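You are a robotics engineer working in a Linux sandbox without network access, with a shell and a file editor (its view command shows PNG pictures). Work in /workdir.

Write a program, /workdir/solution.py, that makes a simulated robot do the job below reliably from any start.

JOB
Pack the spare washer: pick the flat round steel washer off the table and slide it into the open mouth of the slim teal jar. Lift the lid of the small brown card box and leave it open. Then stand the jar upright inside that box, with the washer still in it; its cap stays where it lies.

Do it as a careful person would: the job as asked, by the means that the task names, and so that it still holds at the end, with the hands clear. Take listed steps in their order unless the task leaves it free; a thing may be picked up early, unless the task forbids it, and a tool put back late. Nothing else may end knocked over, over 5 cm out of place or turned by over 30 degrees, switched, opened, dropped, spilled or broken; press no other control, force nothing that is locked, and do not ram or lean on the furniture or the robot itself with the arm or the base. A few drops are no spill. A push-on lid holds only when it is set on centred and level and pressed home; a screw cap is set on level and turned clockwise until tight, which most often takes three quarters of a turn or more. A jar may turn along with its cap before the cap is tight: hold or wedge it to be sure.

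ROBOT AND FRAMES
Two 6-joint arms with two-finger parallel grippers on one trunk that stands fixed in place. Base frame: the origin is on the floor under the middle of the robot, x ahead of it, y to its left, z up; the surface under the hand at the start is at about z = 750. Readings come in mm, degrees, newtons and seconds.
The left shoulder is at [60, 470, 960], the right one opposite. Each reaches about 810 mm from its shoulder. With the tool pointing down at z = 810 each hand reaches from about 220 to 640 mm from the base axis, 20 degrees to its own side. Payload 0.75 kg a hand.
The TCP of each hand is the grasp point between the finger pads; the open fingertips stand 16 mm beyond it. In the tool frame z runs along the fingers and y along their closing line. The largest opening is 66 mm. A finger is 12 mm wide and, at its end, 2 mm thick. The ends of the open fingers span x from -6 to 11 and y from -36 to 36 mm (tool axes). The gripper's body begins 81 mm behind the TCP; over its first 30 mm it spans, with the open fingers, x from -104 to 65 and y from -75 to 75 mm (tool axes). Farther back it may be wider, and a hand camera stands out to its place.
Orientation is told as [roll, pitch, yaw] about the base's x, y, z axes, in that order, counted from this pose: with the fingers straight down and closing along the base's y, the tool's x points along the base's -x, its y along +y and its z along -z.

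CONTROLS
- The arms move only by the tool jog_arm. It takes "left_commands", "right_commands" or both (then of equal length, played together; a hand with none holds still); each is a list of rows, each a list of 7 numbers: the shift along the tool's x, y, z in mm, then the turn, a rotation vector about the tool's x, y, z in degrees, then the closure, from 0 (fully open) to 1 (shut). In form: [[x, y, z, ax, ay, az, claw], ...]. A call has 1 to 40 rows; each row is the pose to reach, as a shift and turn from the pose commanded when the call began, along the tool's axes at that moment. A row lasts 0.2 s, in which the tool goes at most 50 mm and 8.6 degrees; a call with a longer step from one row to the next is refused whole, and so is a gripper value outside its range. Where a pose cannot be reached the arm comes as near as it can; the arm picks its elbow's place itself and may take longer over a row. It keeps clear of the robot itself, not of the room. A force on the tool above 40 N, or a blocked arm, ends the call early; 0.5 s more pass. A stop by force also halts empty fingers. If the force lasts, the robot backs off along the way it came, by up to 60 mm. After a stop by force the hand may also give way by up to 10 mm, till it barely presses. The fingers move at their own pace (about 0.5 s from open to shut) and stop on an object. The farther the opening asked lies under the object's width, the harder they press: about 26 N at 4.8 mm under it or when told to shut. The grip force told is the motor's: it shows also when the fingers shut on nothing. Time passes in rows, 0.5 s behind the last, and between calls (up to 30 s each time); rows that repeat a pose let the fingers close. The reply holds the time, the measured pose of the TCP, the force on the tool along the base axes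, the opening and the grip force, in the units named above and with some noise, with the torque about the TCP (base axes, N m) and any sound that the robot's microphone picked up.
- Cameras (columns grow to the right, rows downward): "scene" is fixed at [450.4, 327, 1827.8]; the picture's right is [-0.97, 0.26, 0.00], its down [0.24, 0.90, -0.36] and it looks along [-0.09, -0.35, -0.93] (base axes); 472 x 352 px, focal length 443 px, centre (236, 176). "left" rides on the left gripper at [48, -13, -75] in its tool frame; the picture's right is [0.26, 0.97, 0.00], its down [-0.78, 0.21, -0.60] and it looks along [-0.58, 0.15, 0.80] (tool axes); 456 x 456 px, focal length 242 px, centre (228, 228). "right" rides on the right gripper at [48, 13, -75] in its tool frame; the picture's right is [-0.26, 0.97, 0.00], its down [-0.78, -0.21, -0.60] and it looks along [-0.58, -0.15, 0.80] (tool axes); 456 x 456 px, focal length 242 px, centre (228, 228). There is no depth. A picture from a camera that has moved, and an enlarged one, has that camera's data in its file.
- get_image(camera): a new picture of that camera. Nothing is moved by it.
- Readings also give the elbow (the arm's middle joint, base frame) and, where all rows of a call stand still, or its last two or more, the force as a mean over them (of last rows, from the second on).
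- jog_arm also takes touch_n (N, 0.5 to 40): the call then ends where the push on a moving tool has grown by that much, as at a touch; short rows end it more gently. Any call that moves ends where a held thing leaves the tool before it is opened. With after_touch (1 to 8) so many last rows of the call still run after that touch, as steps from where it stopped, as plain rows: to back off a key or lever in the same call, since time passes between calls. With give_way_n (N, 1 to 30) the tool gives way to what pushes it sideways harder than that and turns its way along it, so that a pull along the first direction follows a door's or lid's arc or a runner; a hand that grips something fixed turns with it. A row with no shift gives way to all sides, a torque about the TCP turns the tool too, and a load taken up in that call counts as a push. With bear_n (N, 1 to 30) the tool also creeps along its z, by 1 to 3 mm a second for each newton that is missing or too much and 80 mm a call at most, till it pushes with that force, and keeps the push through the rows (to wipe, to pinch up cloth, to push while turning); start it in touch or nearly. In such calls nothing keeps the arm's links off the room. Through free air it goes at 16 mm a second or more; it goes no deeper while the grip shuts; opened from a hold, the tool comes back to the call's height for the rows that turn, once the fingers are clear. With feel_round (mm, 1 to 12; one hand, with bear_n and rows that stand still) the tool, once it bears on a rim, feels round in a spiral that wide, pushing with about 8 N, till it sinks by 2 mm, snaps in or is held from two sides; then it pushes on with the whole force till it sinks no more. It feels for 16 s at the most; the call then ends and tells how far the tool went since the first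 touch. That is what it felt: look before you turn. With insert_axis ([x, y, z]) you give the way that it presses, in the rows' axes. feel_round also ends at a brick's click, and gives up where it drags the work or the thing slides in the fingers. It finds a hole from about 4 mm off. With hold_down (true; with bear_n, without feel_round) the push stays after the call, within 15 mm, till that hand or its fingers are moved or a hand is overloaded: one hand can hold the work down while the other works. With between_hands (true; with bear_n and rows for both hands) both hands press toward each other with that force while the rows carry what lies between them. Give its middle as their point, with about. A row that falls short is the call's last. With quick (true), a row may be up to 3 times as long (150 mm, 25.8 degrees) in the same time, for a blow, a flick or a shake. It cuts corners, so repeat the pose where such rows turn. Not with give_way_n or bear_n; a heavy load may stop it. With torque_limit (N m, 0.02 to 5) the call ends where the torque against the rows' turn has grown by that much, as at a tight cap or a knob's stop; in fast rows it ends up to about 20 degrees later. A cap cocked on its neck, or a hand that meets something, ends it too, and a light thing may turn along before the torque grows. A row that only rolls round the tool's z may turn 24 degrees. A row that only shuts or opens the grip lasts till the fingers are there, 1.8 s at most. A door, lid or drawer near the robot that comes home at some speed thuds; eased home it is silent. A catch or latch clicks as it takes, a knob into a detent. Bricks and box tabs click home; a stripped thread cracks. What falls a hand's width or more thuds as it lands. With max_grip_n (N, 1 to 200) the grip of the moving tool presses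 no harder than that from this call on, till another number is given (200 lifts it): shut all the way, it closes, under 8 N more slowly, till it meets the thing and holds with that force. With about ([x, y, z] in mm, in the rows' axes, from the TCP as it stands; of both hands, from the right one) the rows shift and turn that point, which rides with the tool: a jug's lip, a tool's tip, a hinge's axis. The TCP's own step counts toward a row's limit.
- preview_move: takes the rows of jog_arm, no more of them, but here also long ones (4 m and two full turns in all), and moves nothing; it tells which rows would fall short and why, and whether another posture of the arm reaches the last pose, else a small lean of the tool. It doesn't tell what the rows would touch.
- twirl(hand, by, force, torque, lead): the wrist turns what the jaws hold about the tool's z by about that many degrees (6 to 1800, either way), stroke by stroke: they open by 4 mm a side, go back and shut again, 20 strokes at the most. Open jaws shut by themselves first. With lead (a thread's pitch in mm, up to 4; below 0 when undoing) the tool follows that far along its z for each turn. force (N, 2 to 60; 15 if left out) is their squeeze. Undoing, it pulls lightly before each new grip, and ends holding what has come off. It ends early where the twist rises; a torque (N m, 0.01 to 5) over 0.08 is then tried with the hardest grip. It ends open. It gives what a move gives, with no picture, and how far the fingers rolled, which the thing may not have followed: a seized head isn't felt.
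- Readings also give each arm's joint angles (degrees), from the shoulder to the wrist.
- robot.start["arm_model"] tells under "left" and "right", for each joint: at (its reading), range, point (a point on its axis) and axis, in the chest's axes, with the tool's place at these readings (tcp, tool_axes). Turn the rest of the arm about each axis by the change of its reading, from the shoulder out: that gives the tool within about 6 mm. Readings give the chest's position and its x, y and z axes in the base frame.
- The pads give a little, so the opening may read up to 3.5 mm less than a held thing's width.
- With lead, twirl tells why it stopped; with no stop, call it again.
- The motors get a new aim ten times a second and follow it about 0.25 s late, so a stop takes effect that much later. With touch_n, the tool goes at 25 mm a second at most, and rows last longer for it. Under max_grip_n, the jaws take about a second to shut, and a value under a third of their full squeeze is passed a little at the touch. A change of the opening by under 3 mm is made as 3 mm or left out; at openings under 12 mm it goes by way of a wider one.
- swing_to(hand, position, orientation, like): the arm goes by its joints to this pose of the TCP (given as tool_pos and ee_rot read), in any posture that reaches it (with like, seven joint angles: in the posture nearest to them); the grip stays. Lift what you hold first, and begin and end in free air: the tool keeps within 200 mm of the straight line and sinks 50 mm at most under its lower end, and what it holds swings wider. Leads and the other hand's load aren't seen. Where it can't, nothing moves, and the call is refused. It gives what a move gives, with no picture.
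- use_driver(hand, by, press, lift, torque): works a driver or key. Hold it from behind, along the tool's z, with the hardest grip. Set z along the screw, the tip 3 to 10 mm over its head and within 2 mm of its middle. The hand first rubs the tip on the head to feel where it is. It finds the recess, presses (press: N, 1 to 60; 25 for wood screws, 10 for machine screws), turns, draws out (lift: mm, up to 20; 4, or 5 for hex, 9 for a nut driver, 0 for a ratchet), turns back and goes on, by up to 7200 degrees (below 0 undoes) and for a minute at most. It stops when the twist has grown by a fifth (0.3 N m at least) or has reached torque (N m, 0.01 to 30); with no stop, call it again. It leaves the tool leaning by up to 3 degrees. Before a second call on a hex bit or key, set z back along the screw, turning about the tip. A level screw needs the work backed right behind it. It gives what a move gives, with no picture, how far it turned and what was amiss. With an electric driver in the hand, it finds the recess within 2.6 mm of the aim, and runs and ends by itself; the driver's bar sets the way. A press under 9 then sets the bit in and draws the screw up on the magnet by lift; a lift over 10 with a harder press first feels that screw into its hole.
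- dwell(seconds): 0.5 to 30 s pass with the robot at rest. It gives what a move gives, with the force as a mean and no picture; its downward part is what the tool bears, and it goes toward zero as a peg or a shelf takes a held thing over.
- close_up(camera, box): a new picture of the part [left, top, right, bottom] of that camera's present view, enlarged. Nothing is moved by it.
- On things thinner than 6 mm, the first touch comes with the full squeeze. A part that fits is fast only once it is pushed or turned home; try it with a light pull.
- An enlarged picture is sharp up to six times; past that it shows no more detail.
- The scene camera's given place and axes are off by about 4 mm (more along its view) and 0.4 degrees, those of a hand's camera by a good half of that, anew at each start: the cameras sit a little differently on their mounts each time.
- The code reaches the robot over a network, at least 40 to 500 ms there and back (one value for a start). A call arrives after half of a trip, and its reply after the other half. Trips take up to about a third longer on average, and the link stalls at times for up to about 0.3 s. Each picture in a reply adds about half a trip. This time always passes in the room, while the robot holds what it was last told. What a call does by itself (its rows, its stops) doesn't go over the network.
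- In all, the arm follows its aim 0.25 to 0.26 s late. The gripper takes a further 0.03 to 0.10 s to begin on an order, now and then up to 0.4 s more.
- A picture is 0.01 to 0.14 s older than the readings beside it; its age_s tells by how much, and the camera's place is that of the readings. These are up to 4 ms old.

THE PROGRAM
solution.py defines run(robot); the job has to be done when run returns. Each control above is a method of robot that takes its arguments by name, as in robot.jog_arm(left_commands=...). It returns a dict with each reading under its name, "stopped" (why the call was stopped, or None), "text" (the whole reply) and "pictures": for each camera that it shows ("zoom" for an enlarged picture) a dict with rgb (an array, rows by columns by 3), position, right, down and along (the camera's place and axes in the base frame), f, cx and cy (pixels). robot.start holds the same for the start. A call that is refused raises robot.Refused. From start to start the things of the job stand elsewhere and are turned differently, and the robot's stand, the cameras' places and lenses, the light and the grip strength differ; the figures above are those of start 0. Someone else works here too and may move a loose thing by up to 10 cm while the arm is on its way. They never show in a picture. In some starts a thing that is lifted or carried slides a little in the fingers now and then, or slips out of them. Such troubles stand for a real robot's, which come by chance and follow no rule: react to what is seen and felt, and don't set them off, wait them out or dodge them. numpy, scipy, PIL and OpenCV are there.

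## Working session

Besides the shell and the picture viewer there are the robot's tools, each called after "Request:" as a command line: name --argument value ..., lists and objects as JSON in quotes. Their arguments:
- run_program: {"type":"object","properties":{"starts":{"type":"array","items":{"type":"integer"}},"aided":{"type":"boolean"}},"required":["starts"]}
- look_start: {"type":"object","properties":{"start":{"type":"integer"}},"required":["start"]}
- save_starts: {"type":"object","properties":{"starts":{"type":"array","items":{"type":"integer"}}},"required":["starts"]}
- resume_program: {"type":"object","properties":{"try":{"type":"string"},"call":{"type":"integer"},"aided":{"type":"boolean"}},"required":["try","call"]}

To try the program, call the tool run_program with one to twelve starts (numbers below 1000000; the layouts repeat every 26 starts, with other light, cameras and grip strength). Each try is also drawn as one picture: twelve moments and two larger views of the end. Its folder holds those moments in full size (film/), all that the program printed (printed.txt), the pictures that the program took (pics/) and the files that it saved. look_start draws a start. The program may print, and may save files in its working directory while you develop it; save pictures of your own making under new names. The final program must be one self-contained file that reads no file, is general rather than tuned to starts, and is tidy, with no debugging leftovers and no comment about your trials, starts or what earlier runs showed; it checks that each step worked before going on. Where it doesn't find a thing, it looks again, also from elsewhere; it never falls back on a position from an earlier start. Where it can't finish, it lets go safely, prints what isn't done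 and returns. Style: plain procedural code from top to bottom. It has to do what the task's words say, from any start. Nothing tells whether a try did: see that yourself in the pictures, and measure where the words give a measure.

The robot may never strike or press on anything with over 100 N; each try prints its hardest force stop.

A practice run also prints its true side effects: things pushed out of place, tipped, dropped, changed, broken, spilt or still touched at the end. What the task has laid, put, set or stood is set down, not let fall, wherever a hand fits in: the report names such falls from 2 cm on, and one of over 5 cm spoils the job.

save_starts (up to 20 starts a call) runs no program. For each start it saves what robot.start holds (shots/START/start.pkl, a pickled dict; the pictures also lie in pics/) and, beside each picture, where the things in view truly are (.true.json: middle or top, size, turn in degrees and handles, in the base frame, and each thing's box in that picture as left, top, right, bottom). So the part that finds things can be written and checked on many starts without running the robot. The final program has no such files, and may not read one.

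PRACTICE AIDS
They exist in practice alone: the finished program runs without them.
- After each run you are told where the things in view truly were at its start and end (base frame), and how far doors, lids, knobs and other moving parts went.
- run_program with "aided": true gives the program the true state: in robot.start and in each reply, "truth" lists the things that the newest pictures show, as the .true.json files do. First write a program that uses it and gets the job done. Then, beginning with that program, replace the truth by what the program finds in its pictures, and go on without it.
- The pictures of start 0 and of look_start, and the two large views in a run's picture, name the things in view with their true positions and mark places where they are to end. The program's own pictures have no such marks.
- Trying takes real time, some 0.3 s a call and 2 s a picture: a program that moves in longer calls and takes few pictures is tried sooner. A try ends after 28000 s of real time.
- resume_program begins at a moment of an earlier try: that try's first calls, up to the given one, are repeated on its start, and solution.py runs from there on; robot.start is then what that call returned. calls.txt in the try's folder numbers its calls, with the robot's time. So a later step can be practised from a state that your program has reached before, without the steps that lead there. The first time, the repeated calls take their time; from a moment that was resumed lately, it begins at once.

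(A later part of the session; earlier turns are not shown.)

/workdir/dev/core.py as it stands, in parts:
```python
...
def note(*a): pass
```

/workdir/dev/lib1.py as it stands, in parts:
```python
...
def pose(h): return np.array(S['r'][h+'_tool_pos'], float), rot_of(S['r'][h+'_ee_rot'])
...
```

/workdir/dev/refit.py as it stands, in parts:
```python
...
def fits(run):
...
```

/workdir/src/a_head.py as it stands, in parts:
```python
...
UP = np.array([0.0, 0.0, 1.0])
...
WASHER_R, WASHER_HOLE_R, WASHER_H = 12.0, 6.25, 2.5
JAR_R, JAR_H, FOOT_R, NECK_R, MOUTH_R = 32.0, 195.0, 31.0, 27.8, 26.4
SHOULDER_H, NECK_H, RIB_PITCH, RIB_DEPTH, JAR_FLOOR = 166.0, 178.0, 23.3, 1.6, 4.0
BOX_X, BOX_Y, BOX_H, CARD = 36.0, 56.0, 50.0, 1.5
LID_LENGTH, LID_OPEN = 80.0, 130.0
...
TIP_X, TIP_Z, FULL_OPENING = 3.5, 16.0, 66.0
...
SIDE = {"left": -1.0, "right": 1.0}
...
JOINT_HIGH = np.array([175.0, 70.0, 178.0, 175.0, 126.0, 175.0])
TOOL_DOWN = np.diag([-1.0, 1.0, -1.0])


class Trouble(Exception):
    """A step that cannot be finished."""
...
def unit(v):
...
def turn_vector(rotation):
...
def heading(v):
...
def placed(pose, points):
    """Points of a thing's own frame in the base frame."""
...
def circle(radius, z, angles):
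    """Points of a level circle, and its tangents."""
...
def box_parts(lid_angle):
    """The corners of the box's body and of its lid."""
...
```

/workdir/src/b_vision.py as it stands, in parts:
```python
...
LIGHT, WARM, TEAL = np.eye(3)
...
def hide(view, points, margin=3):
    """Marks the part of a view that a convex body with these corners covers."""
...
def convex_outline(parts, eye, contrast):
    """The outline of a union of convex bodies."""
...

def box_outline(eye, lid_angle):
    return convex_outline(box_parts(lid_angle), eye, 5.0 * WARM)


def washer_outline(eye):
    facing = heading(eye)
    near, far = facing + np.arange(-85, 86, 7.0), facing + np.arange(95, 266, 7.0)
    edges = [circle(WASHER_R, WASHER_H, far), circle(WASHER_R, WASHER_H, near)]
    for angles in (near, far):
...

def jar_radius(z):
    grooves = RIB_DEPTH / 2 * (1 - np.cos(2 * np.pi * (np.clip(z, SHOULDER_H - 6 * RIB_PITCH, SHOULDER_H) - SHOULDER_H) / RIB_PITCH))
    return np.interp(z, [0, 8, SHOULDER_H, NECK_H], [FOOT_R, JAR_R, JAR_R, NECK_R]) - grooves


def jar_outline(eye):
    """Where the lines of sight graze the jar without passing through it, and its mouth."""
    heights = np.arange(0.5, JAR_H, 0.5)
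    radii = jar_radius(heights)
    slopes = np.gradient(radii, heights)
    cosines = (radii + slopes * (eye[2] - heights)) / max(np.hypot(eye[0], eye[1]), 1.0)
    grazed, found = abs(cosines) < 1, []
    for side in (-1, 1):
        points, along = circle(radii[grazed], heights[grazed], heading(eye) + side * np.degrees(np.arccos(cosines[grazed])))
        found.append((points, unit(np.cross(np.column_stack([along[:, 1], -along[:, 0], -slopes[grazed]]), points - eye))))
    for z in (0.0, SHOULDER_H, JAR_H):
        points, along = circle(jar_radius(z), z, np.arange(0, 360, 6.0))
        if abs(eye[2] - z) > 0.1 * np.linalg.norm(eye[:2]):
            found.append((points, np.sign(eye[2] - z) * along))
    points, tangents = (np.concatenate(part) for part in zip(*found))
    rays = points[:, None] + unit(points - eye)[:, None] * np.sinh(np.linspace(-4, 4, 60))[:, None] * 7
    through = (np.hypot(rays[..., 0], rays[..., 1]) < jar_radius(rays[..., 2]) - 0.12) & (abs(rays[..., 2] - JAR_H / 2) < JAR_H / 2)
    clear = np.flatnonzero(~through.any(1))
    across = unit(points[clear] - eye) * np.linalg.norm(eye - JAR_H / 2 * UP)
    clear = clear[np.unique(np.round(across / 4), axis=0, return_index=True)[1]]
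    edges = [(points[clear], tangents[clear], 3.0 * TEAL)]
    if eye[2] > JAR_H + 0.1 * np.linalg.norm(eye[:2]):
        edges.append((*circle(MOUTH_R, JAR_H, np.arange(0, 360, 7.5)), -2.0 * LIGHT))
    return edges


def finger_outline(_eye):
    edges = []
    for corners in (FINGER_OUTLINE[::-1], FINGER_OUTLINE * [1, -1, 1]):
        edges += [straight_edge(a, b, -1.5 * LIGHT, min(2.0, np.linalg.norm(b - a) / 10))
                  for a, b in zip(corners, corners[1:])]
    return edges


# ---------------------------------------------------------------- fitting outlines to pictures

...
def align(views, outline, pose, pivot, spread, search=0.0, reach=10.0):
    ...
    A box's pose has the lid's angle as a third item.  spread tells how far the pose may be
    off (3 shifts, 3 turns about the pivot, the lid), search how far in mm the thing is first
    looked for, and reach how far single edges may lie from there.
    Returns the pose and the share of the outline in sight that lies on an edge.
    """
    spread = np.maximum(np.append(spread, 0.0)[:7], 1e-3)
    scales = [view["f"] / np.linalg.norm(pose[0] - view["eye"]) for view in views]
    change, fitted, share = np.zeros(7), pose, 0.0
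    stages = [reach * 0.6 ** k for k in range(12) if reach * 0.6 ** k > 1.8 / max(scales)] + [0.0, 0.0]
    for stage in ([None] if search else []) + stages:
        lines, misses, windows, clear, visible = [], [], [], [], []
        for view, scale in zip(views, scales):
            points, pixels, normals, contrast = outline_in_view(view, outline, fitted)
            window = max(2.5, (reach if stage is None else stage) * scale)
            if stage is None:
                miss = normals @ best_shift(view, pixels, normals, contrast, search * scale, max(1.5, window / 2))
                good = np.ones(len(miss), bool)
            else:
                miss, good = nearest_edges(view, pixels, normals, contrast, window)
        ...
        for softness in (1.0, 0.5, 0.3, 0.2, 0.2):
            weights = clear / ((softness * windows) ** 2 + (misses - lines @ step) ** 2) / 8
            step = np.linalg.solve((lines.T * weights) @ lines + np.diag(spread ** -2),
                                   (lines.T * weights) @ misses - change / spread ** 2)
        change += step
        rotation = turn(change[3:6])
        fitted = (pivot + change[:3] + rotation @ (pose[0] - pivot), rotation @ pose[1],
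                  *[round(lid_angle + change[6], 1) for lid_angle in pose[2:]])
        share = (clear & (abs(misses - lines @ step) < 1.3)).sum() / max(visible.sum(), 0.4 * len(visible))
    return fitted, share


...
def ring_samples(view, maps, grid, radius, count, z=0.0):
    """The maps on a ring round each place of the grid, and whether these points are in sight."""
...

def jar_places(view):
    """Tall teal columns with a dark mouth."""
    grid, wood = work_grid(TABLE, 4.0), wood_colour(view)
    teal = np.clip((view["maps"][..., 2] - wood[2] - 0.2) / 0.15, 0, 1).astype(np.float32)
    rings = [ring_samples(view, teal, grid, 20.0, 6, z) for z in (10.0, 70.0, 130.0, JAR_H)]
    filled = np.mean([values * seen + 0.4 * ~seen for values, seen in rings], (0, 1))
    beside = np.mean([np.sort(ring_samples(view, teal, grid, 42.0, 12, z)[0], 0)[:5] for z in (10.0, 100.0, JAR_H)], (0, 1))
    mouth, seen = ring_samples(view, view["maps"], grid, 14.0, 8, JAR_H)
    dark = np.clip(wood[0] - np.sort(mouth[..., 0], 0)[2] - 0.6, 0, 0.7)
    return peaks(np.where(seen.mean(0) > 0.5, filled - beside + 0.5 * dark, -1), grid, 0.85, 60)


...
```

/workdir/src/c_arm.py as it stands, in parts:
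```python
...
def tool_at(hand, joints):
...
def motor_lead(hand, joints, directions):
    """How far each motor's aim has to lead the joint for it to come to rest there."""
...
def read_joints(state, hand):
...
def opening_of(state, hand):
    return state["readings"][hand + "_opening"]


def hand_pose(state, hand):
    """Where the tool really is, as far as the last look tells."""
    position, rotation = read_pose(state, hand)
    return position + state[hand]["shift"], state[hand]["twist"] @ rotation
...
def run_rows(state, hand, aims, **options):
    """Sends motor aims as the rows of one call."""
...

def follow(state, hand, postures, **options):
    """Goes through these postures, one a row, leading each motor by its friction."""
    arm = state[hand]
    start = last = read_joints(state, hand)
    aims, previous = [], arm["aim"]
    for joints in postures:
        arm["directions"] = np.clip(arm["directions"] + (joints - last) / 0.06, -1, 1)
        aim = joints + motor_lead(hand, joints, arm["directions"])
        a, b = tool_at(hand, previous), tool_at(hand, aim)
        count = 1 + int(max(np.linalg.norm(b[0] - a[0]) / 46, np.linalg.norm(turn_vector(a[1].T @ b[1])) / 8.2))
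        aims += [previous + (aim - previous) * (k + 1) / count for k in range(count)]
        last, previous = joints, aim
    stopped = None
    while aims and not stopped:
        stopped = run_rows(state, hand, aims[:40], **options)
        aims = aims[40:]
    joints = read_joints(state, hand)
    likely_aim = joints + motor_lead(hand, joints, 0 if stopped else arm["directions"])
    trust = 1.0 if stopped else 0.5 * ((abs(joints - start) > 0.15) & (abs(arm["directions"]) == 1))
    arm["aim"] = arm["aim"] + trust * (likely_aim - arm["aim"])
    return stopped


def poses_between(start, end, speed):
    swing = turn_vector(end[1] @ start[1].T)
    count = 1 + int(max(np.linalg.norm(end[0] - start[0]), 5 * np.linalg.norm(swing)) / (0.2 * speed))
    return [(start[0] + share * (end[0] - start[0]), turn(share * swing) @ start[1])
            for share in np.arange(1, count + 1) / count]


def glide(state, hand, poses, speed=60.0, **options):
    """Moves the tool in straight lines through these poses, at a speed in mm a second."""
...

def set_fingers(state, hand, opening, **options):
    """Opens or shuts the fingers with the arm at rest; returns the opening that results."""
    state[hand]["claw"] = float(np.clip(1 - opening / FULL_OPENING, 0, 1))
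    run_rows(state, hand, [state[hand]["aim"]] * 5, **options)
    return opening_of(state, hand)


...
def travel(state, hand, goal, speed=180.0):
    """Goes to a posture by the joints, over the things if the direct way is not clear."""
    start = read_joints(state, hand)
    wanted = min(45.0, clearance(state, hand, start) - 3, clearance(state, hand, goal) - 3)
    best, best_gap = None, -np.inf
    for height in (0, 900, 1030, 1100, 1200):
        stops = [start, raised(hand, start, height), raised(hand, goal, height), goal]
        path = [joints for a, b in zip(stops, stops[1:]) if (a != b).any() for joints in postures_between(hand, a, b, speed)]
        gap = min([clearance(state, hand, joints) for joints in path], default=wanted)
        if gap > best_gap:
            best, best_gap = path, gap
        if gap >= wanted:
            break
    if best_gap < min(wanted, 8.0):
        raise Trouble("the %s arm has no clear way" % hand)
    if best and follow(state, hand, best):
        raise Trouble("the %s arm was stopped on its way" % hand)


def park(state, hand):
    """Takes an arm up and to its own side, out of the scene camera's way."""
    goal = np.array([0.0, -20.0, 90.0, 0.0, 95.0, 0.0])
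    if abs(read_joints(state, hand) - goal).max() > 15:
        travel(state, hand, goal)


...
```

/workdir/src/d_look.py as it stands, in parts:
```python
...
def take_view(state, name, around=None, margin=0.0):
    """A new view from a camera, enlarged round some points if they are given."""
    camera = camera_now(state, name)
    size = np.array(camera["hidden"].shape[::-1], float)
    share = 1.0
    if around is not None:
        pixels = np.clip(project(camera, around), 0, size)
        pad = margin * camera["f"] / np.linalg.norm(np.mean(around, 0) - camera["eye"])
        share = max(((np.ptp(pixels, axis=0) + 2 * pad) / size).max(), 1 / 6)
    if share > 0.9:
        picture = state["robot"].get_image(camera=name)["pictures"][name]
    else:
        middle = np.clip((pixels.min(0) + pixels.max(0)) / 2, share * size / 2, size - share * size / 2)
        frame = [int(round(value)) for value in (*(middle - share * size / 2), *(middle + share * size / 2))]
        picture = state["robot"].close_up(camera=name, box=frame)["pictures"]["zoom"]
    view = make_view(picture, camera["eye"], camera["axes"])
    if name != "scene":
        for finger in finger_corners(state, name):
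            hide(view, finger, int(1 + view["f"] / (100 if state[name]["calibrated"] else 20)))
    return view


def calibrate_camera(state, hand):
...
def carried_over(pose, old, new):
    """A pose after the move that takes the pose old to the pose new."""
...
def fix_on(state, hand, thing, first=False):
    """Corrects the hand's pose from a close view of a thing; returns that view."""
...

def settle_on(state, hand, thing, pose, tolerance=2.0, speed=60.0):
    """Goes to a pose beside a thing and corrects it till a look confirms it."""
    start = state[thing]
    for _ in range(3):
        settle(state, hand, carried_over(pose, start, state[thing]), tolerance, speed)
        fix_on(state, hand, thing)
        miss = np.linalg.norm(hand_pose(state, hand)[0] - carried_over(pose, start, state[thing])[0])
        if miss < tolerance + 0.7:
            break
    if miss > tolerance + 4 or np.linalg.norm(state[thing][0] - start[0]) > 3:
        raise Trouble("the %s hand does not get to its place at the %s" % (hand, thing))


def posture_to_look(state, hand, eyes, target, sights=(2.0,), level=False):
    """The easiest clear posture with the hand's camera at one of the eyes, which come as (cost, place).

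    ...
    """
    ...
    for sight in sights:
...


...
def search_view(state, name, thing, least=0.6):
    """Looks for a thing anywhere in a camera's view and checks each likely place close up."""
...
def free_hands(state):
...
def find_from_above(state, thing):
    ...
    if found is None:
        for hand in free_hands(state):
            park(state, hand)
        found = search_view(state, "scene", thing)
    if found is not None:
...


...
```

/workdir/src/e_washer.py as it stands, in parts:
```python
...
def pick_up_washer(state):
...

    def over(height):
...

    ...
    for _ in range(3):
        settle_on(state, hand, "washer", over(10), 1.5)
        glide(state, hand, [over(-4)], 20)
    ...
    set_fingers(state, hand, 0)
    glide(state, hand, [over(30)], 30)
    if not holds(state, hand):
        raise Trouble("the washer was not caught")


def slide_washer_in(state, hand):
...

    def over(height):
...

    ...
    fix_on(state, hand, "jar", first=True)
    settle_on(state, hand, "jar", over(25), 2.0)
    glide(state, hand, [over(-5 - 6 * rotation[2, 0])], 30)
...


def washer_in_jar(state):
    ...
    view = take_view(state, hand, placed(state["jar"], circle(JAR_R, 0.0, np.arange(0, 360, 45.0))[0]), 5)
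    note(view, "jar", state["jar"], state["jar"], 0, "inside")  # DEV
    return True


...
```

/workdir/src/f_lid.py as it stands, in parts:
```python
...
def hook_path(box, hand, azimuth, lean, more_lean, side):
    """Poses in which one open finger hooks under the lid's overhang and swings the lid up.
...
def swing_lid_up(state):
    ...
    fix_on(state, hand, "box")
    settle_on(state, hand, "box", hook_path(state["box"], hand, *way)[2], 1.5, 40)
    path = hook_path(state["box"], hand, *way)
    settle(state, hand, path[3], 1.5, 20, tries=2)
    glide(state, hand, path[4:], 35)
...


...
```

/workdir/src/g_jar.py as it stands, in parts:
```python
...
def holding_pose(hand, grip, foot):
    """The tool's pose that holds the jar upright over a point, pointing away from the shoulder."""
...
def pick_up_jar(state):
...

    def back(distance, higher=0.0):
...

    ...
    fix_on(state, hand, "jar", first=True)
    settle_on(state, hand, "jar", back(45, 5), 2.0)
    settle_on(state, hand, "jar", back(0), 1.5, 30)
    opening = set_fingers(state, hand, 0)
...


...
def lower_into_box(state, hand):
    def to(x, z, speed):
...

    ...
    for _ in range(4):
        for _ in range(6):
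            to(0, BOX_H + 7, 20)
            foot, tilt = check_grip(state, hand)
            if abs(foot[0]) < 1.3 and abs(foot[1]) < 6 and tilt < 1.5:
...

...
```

View /workdir/dev/m1.png

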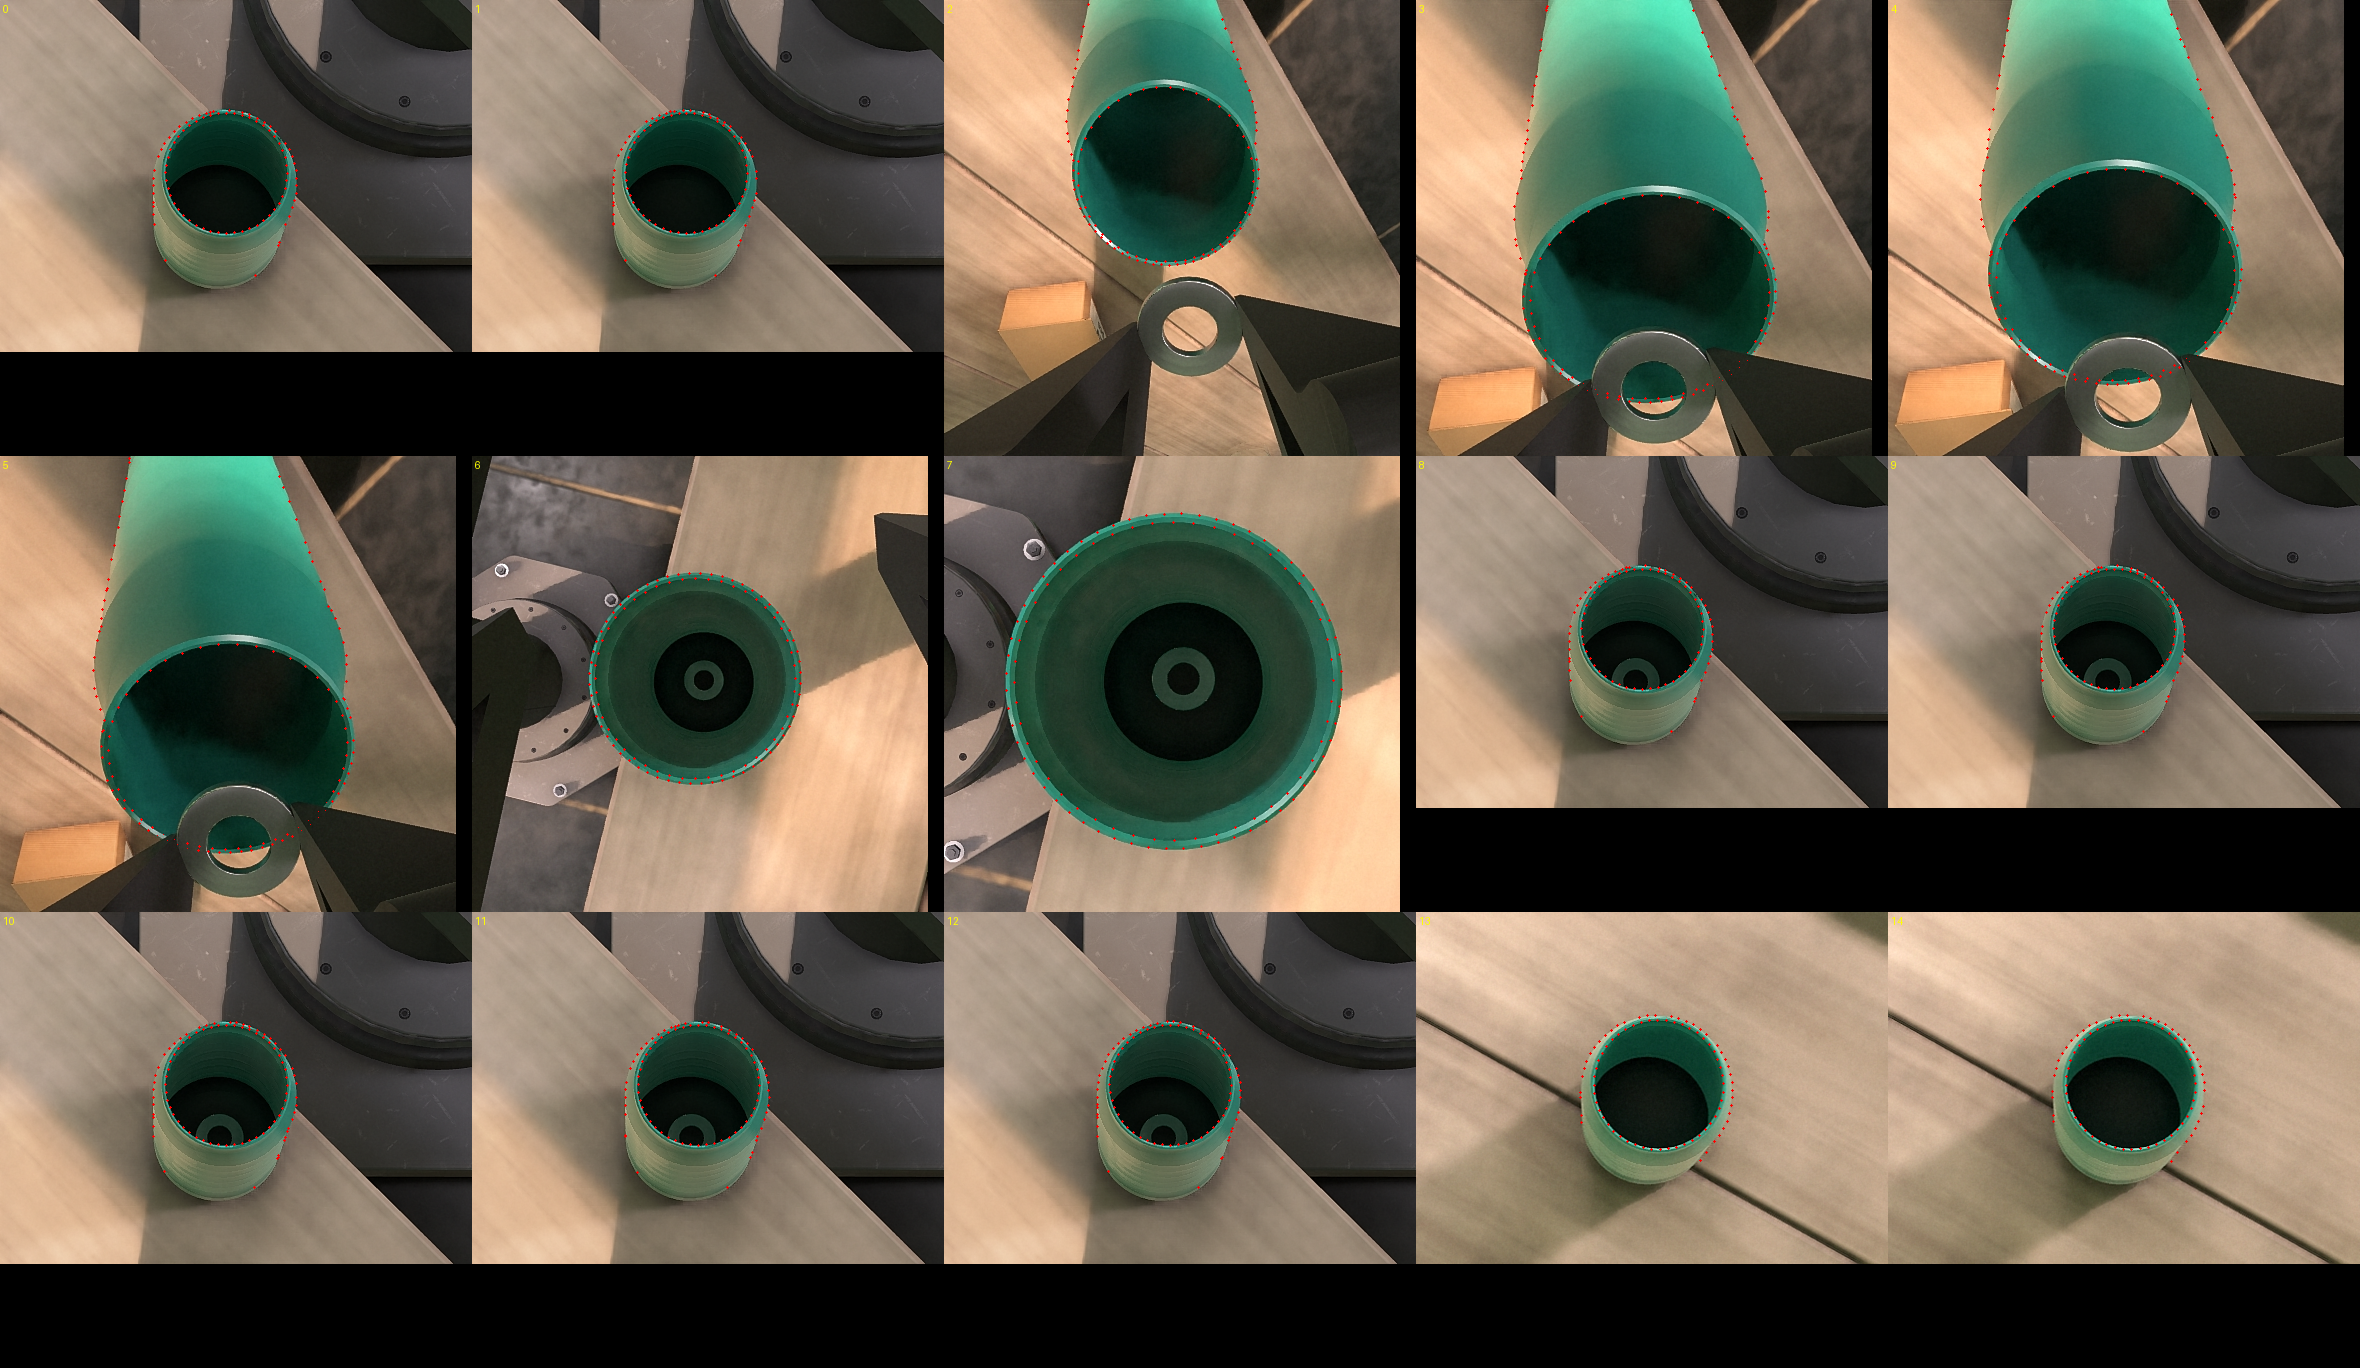

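```bash
cd /workdir && python3 - <<'EOF'
p='src/b_vision.py'; s=open(p).read()
a=s.index('def jar_radius'); b=s.index('def finger_outline')
s=s[:a]+'''def jar_radius(z):
    ribs = np.clip((SHOULDER_H - z) / RIB_PITCH, 0, 6)
    smooth = np.interp(z, [0, 8, SHOULDER_H, NECK_H], [FOOT_R, JAR_R, JAR_R, NECK_R])
    return smooth - RIB_DEPTH * np.sin(np.pi * ribs) ** 2


def jar_silhouette(eye):
    """The points where lines of sight graze the jar without passing through it, and their tangents."""
    distance, heights = np.hypot(eye[0], eye[1]), np.arange(0.5, JAR_H, 0.5)
    radii = jar_radius(heights)
    slopes = np.gradient(radii, heights)
    cosines = (radii + slopes * (eye[2] - heights)) / distance
    grazed, found = abs(cosines) < 1, []
    for side in (-1, 1):
        angles = heading(eye) + side * np.degrees(np.arccos(cosines[grazed]))
        points, along = circle(radii[grazed], heights[grazed], angles)
        normals = np.column_stack([along[:, 1], -along[:, 0], -slopes[grazed]])
        found.append((points, unit(np.cross(normals, points - eye))))
    for z in (0.0, 8.0, SHOULDER_H, JAR_H):
        points, along = circle(jar_radius(z), z, np.arange(0, 360, 6.0))
        if abs(eye[2] - z) > 0.1 * distance:
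            found.append((points, np.sign(eye[2] - z) * along))
    points, tangents = (np.concatenate(part) for part in zip(*found))
    rays = points[:, None] + unit(points - eye)[:, None] * 7 * np.sinh(np.linspace(-4, 4, 60))[:, None]
    within = np.hypot(rays[..., 0], rays[..., 1]) < jar_radius(rays[..., 2]) - 0.12
    clear = np.flatnonzero(~(within & (abs(rays[..., 2] - JAR_H / 2) < JAR_H / 2)).any(1))
    apparent = unit(points[clear] - eye) * np.linalg.norm(eye - JAR_H / 2 * UP)
    spaced = clear[np.unique(np.round(apparent / 4), axis=0, return_index=True)[1]]
    return points[spaced], tangents[spaced]


def jar_outline(eye):
    """The jar's silhouette, its mouth and its black floor.  From straight above its sides mirror the table."""
    steepness = (eye[2] - JAR_H) / max(np.hypot(eye[0], eye[1]), 1.0)
    edges = [(*jar_silhouette(eye), 3.0 * TEAL)] if steepness < 3 else []
    if steepness > 0.1:
        points, tangents = circle(FLOOR_R, FLOOR_H, np.arange(0, 360, 7.5))
        at_mouth = points + (eye - points) * (JAR_H - FLOOR_H) / (eye[2] - FLOOR_H)
        seen = np.hypot(at_mouth[:, 0], at_mouth[:, 1]) < MOUTH_R - 3
        edges.append((points[seen], tangents[seen], -2.0 * LIGHT))
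        edges.append((*circle(MOUTH_R, JAR_H, np.arange(0, 360, 7.5)), -2.0 * LIGHT))
    return edges


'''+s[b:]
s=s.replace('''def box_outline(eye, lid_angle):
    return convex_outline(box_parts(lid_angle), eye, 5.0 * WARM)
''','''def box_outline(eye, lid_angle):
    """The box's outline, without the foot of its front where the white label would blur into that."""
    edges = []
    for points, tangents, contrast in convex_outline(box_parts(lid_angle), eye, 5.0 * WARM):
        blurred = (points[:, 0] > BOX_X - 1) & (points[:, 2] < 1) & (abs(points[:, 1]) < 40) & (eye[0] < 0.7 * eye[2])
        edges.append((points[~blurred], tangents[~blurred], contrast))
    return edges
''')
s=s.replace('''    stages = [reach * 0.6 ** k for k in range(12) if reach * 0.6 ** k > 1.8 / max(scales)] + [0.0, 0.0]
    for stage in ([None] if search else []) + stages:
''','''    for stage in ([None] if search else []) + [reach * part for part in (1.0, 0.6, 0.36, 0.22, 0.14, 0.14)]:
''')
s=s.replace("(abs(misses - lines @ step) < 1.3)","(abs(misses - lines @ step) < 0.55 * windows)")
open(p,'w').write(s)
p='src/a_head.py'; s=open(p).read()
s=s.replace("SHOULDER_H, NECK_H, RIB_PITCH, RIB_DEPTH, JAR_FLOOR = 166.0, 178.0, 23.3, 1.6, 4.0\n","SHOULDER_H, NECK_H, RIB_PITCH, RIB_DEPTH, FLOOR_R, FLOOR_H = 166.0, 178.0, 23.3, 1.6, 30.2, 4.0\n")
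open(p,'w').write(s)
EOF
cd dev; python3 refit.py jar 012_start10 012_start6 011_start6; python3 refit.py washer 012_start10 012_start6;  python3 refit.py box 012_start10 012_start6; python3 t_cal.py | tail -3
```

```text
012_start10 0 search scene 0.98 [-1.1 -1.6 -0.2] [-0.5  0.3  0.3] 0.01
012_start10 6 search scene 0.98 [-1.1 -1.6 -0.3] [-0.5  0.3 -0.1] 0.01
012_start10 12 fix right 0.95 [ 1.5  1.6 -0.4] [ 0.4 -0.4  0. ] 0.04
012_start10 13 fix right 0.78 [ 1.   1.2 -0.3] [ 0.3 -0.3 -0. ] 0.04
012_start10 14 fix right 0.81 [ 1.2  1.4 -0.3] [ 0.4 -0.3  0. ] 0.04
012_start10 15 fix right 0.82 [ 1.2  1.3 -0.3] [ 0.3 -0.3 -0. ] 0.04
012_start10 16 fix right 0.91 [2.3 1.4 3.5] [ 0.2 -0.5 -0. ] 0.01
012_start10 17 fix right 0.86 [2.5 1.4 3.4] [ 0.3 -0.6 -0. ] 0.02
012_start10 19 search scene 0.98 [-1.4 -1.6 -0.4] [-0.5  0.4  0.1] 0.01
012_start10 26 search scene 0.98 [-0.2 -1.2 -0.2] [-0.4  0.  -0. ] 0.01
012_start10 28 search scene 0.98 [-0.9 -1.5 -0.2] [-0.4  0.2 -0. ] 0.01
012_start10 30 search scene 0.98 [-1.  -1.6 -0.2] [-0.5  0.3 -0.1] 0.01
012_start10 32 search scene 0.98 [-1.2 -1.6 -0.3] [-0.5  0.3  0.1] 0.01
012_start6 0 search scene 0.82 [-1.6 -0.1  0.1] [-0.   0.3 -0. ] 0.01
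012_start6 7 search scene 0.86 [-1.6 -0.1  0.1] [-0.   0.3 -0. ] 0.01
012_start6 13 fix right 0.94 [ 0.9  1.4 -0.4] [ 0.4 -0.2  0. ] 0.04
012_start6 14 fix right 0.77 [ 1.   1.3 -0.2] [ 0.3 -0.2 -0. ] 0.04
012_start6 15 fix right 0.74 [ 0.9  1.8 -0.3] [ 0.5 -0.2 -0. ] 0.04
012_start6 16 fix right 0.85 [ 0.9  1.4 -0.2] [ 0.4 -0.2  0. ] 0.04
011_start6 0 search scene 0.86 [-1.6 -0.1  0.1] [-0.   0.3  0. ] 0.01
012_start10 2 search scene 0.99 [-0. -0. -0.] [ 0. -0.  0.] 0.01
012_start10 3 fix right 0.99 [-0.  -0.   0.2] [-0.3 -0.2  0. ] 0.02
012_start10 4 fix right 1.0 [ 0.1  0.  -0.3] [ 0.5 -0.3  0. ] 0.03
012_start10 5 fix right 0.11 [-0.3 -3.   1.1] [-0.2 -0.3 -0. ] 0.03
012_start10 7 search scene 1.0 [-0.  0.  0.] [-0.  0.  0.] 0.01
012_start10 8 fix right 1.0 [-0.  0. -0.] [ 0.4  0.2 -0. ] 0.02
012_start10 9 fix right 1.0 [-0. -0.  0.] [-0.2  0.1 -0. ] 0.03
012_start10 10 fix right 1.0 [ 0.  -0.  -0.1] [-0.4 -0.4 -0. ] 0.03
012_start10 11 fix right 1.0 [-0. -0.  0.] [-0.2 -0.1 -0. ] 0.03
012_start6 2 search scene 1.0 [ 0. -0.  0.] [0. 0. 0.] 0.01
012_start6 3 fix right 1.0 [ 0.   0.  -0.1] [ 0.4 -0.4  0. ] 0.02
012_start6 4 fix right 1.0 [ 0.1  0.  -0.2] [ 0.4 -0.3  0. ] 0.03
012_start6 5 fix right 1.0 [ 0.1  0.  -0.3] [ 0.1 -0.5 -0. ] 0.03
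012_start6 6 fix right 1.0 [-0. -0.  0.] [-0.   0.1  0. ] 0.03
012_start6 8 search scene 1.0 [-0. -0. -0.] [ 0. -0.  0.] 0.01
012_start6 9 fix right 1.0 [ 0.   0.  -0.2] [ 0.6  0.2 -0. ] 0.02
012_start6 10 fix right 1.0 [-0.1 -0.   0.1] [-0.3  0.2 -0. ] 0.03
012_start6 11 fix right 1.0 [ 0.1  0.  -0.2] [ 0.1 -0.3 -0. ] 0.03
012_start6 12 fix right 1.0 [-0. -0.  0.] [-0.1  0.1  0. ] 0.03
012_start10 1 search scene 0.85 [ 0. -0. -0.] [ 0.  0. -0.] 0.02
012_start10 20 search scene 0.86 [-0. -0. -0.] [ 0.  0. -0.] 0.02
012_start10 21 front 0.56 [-0.2  0.2  0.1] [-0.3 -0.5  0.1] 0.02
012_start10 22 front 0.88 [ 0.5 -0.3 -0.4] [-0.2 -0.7  0.2] 0.02
012_start10 23 fix left 0.91 [ 0.6 -0.5 -0.5] [-0.5 -0.6  0.1] 0.02
012_start10 24 fix left 0.99 [ 0.4 -0.1 -0.2] [-0.  -0.4  0. ] 0.02
012_start10 25 fix left 0.98 [-1.2  0.2  0.7] [-0.5  0.6 -0.4] 0.02
012_start10 27 search scene 0.84 [ 0.3 -0.2  0.2] [0.2 0.2 0.3] 0.02
012_start10 29 search scene 0.83 [ 0.3 -0.1  0.2] [0.2 0.2 0.3] 0.02
012_start10 31 search scene 0.85 [ 0.1 -0.1  0. ] [-0.  -0.   0.1] 0.02
012_start10 33 search scene 0.83 [ 0.3 -0.2  0.2] [0.1 0.1 0.2] 0.02
012_start6 1 search scene 0.92 [ 0. -0.  0.] [-0. -0. -0.] 0.02
23 [(-0.0, 1.0), (0.01, 1.0), (0.02, 1.0), (0.0, 1.0)] 1.0
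23 [(-0.01, 1.0), (0.01, 1.0), (0.05, 1.0), (-0.02, 1.0)] 1.0
23 [(0.01, 1.0), (-0.0, 1.0), (0.02, 1.0), (0.03, 1.0)] 1.0
```

```bash
cd /workdir && python3 - <<'EOF'
p='src/b_vision.py'; s=open(p).read()
s=s.replace('''    """The jar's silhouette, its mouth and its black floor.  From straight above its sides mirror the table."""
    steepness = (eye[2] - JAR_H) / max(np.hypot(eye[0], eye[1]), 1.0)
    edges = [(*jar_silhouette(eye), 3.0 * TEAL)] if steepness < 3 else []
''','''    """The jar's silhouette, its mouth and its black floor.  Seen from high above its sides mirror the table."""
    steepness = (eye[2] - JAR_H) / max(np.hypot(eye[0], eye[1]), 1.0)
    edges = [(*jar_silhouette(eye), 3.0 * TEAL)] if steepness < 3 or eye[2] < 2 * JAR_H else []
''')
s=s.replace("distance, heights = np.hypot(eye[0], eye[1]), np.arange","distance, heights = max(np.hypot(eye[0], eye[1]), 1.0), np.arange")
open(p,'w').write(s)

p='src/c_arm.py'; s=open(p).read()
a=s.index('def follow'); b=s.index('def poses_between')
s=s[:a]+'''def follow(state, hand, postures, gently=True, **options):
    """Goes through these postures, one a row, leading each motor by its friction.

    The shoulder overshoots if its lead changes sides at once, so gently takes some rows for that.
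    """
    arm = state[hand]
    last, aims = read_joints(state, hand), [arm["aim"]]
    for joints in postures:
        old_lead = motor_lead(hand, last, arm["directions"])
        arm["directions"] = np.clip(arm["directions"] + (joints - last) / 0.06, -1, 1)
        lead = motor_lead(hand, joints, arm["directions"])
        if gently and abs(lead - old_lead)[1] > 0.4:
            aims += [last + lead + (old_lead - lead) * 0.6 ** k for k in range(1, 7)]
        a, b = tool_at(hand, aims[-1]), tool_at(hand, joints + lead)
        count = 1 + int(max(np.linalg.norm(b[0] - a[0]) / 46, np.linalg.norm(turn_vector(a[1].T @ b[1])) / 8.2))
        aims += list(np.linspace(aims[-1], joints + lead, count + 1)[1:])
        last = joints
    stopped = None
    for first in range(1, len(aims), 40):
        stopped = stopped or run_rows(state, hand, aims[first:first + 40], **options)
    joints = read_joints(state, hand)
    likely_aim = joints + motor_lead(hand, joints, 0 if stopped else arm["directions"])
    arm["aim"] = arm["aim"] + (1.0 if stopped else 0.7 * (abs(arm["directions"]) == 1)) * (likely_aim - arm["aim"])
    return stopped


'''+s[b:]
a=s.index('def settle'); b=s.index('def set_fingers')
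s=s[:a]+'''def nudge(state, hand, point, shift):
    """Shifts a point that rides with the tool by a few mm, sparing the joints with the most friction."""
    joints = read_joints(state, hand)
    ease = np.array([1.0, 0.0, 0.5, 1.0, 1.0, 0.3])
    slopes = np.array([placed(tool_at(hand, joints + step), point) - placed(tool_at(hand, joints), point)
                       for step in np.diag(ease) / 100]) * 100 * MISS_WEIGHTS
    step = ease * (slopes @ np.linalg.solve(slopes.T @ slopes + 0.3 * np.eye(3), shift * MISS_WEIGHTS))
    return follow(state, hand, [joints + share * step for share in (0.3, 0.7, 1.0)])


def miss_of(state, hand, pose, point=(0, 0, TIP_Z)):
    """By how much a point that rides with the tool misses its place in a pose; height counts less."""
    return np.linalg.norm((placed(pose, point) - placed(hand_pose(state, hand), point)) * MISS_WEIGHTS)


def settle(state, hand, pose, tolerance=2.0, speed=60.0, point=(0, 0, TIP_Z)):
    """Goes to a pose and corrects what the soft joints leave over, at a point that rides with the tool."""
    for _ in range(5):
        now = hand_pose(state, hand)
        shift = placed(pose, point) - placed(now, point)
        if np.linalg.norm(shift) > 6 or np.linalg.norm(turn_vector(pose[1] @ now[1].T)) > 1.8:
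            stopped = glide(state, hand, [pose], speed)
        elif miss_of(state, hand, pose, point) > tolerance:
            stopped = nudge(state, hand, point, shift)
        else:
            return
        print("      settle", hand, shift, "->", placed(pose, point) - placed(hand_pose(state, hand), point), turn_vector(pose[1] @ hand_pose(state, hand)[1].T))  # DEV
        if stopped:
            raise Trouble("the %s hand has met something" % hand)


'''+s[b:]
s=s.replace("if best and follow(state, hand, best):","if best and follow(state, hand, best, gently=False):")
s=s.replace('''    return state




def holds''','''    return state


def holds''')
s=s.replace('''    """Takes an arm up and to its own side, out of the scene camera's way."""
    goal = np.array([0.0, -20.0, 90.0, 0.0, 95.0, 0.0])
''','''    """Takes an arm out of the scene camera's way: up and to its side, or with a load to where that came from."""
    goal = state[hand]["loaded_at"] if holds(state, hand) else np.array([0.0, -20.0, 90.0, 0.0, 95.0, 0.0])
''')
open(p,'w').write(s)

p='src/a_head.py'; s=open(p).read()
s=s.replace("TOOL_DOWN = np.diag([-1.0, 1.0, -1.0])\n","TOOL_DOWN = np.diag([-1.0, 1.0, -1.0])\nMISS_WEIGHTS = np.array([1.0, 1.0, 0.4])\n")
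open(p,'w').write(s)

p='src/d_look.py'; s=open(p).read()
a=s.index('def settle_on'); b=s.index('def posture_to_look')
s=s[:a]+'''def settle_on(state, hand, thing, pose, tolerance=2.0, speed=60.0):
    """Goes to a pose beside a thing and corrects it till a look confirms it."""
    start = state[thing]
    for _ in range(3):
        settle(state, hand, carried_over(pose, start, state[thing]), 0.7 * tolerance, speed)
        fix_on(state, hand, thing)
        miss = miss_of(state, hand, carried_over(pose, start, state[thing]))
        if miss < tolerance:
            break
    if miss > tolerance + 2.5:
        raise Trouble("the %s hand does not get to its place at the %s" % (hand, thing))


'''+s[b:]
s=s.replace('''            hide(view, finger, int(1 + view["f"] / (100 if state[name]["calibrated"] else 20)))
''','''            hide(view, finger, int(1 + view["f"] / (100 if state[name]["calibrated"] else 20)))
        if holds(state, name) and state["grip"] is None:
            hide(view, placed(hand_pose(state, name), circle(WASHER_R + 2, TIP_Z, np.arange(0, 360, 30.0))[0] + [TIP_X, 0, 0]))
''')
s=s.replace('''        for hand in free_hands(state):
            park(state, hand)
        found = search_view(state, "scene", thing)''','''        for hand in SIDE if state["grip"] is None else free_hands(state):
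            park(state, hand)
        found = search_view(state, "scene", thing)''')
open(p,'w').write(s)

p='src/e_washer.py'; s=open(p).read()
s=s.replace('''        settle_on(state, hand, "washer", over(10), 1.5)''','''        settle_on(state, hand, "washer", over(10), 2.0)''')
s=s.replace('''    glide(state, hand, [over(30)], 30)
''','''    glide(state, hand, [over(30)], 30)
    state[hand]["loaded_at"] = read_joints(state, hand)
''')
s=s.replace('''settle_on(state, hand, "jar", over(25), 2.0)''','''settle_on(state, hand, "jar", over(25), 2.5)''')
s=s.replace('''    note(view, "jar", state["jar"], state["jar"], 0, "inside")  # DEV
    return True
''','''    note(view, "jar", state["jar"], state["jar"], 0, "inside")  # DEV
    return washer_on_floor(view, state["jar"])
''')
open(p,'w').write(s)
p='src/b_vision.py'; s=open(p).read()
s=s.replace('''def jar_places(view):''','''def washer_on_floor(view, jar):
    """Whether a ring that is lighter than the jar's black floor lies on it."""
    x, y = np.meshgrid(np.arange(-20.0, 21.0), np.arange(-20.0, 21.0))
    grid = placed(jar, np.stack([x, y, np.full_like(x, FLOOR_H + WASHER_H)], -1))
    light = cv2.GaussianBlur(view["maps"][..., 0], (0, 0), 2)
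    metal, hole = (ring_samples(view, light, grid, radius, 12)[0] for radius in (9.0, 3.0))
    floor = np.median(hole[:, np.hypot(x, y) < 20])
    score = np.sort(metal, 0)[1] - np.maximum(hole.mean(0), floor)
    print("washer on floor", score.max(), floor)  # DEV
    return score[np.hypot(x, y) < 20].max() > 0.08


def jar_places(view):''')
open(p,'w').write(s)
p='src/f_lid.py'; s=open(p).read()
s=s.replace('''hook_path(state["box"], hand, *way)[2], 1.5, 40)''','''hook_path(state["box"], hand, *way)[2], 2.0, 40)''')
s=s.replace("settle(state, hand, path[3], 1.5, 20, tries=2)","settle(state, hand, path[3], 1.8, 20)")
open(p,'w').write(s)
p='src/g_jar.py'; s=open(p).read()
s=s.replace('''        for _ in range(6):
            to(0, BOX_H + 7, 20)
''','''        for _ in range(6):
            settle(state, hand, holding_pose(hand, state["grip"], placed(state["box"], [0, 0, BOX_H + 7])), 0.8, 20, state["grip"][0])
''')
s=s.replace('back(45, 5), 2.0)','back(45, 5), 2.5)').replace('back(0), 1.5, 30)','back(0), 1.8, 30)')
open(p,'w').write(s)
EOF
dev/build.sh; cd dev; python3 - <<'EOF'
from refit import *
for n,v,thing,before,after,tag,call in fits('012_start10'):
    if tag=='inside': print(washer_on_floor(v,after))
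EOF
python3 refit.py jar 012_start10 | grep -E ' 1[67] '
```

```text
washer on floor 0.843055 3.521657
True
012_start10 16 fix right 0.9 [ 2.3  1.4 -0.1] [ 0.4 -0.7 -0. ] 0.02
012_start10 17 fix right 0.93 [2.6 1.4 0.1] [ 0.4 -0.8 -0. ] 0.02
```

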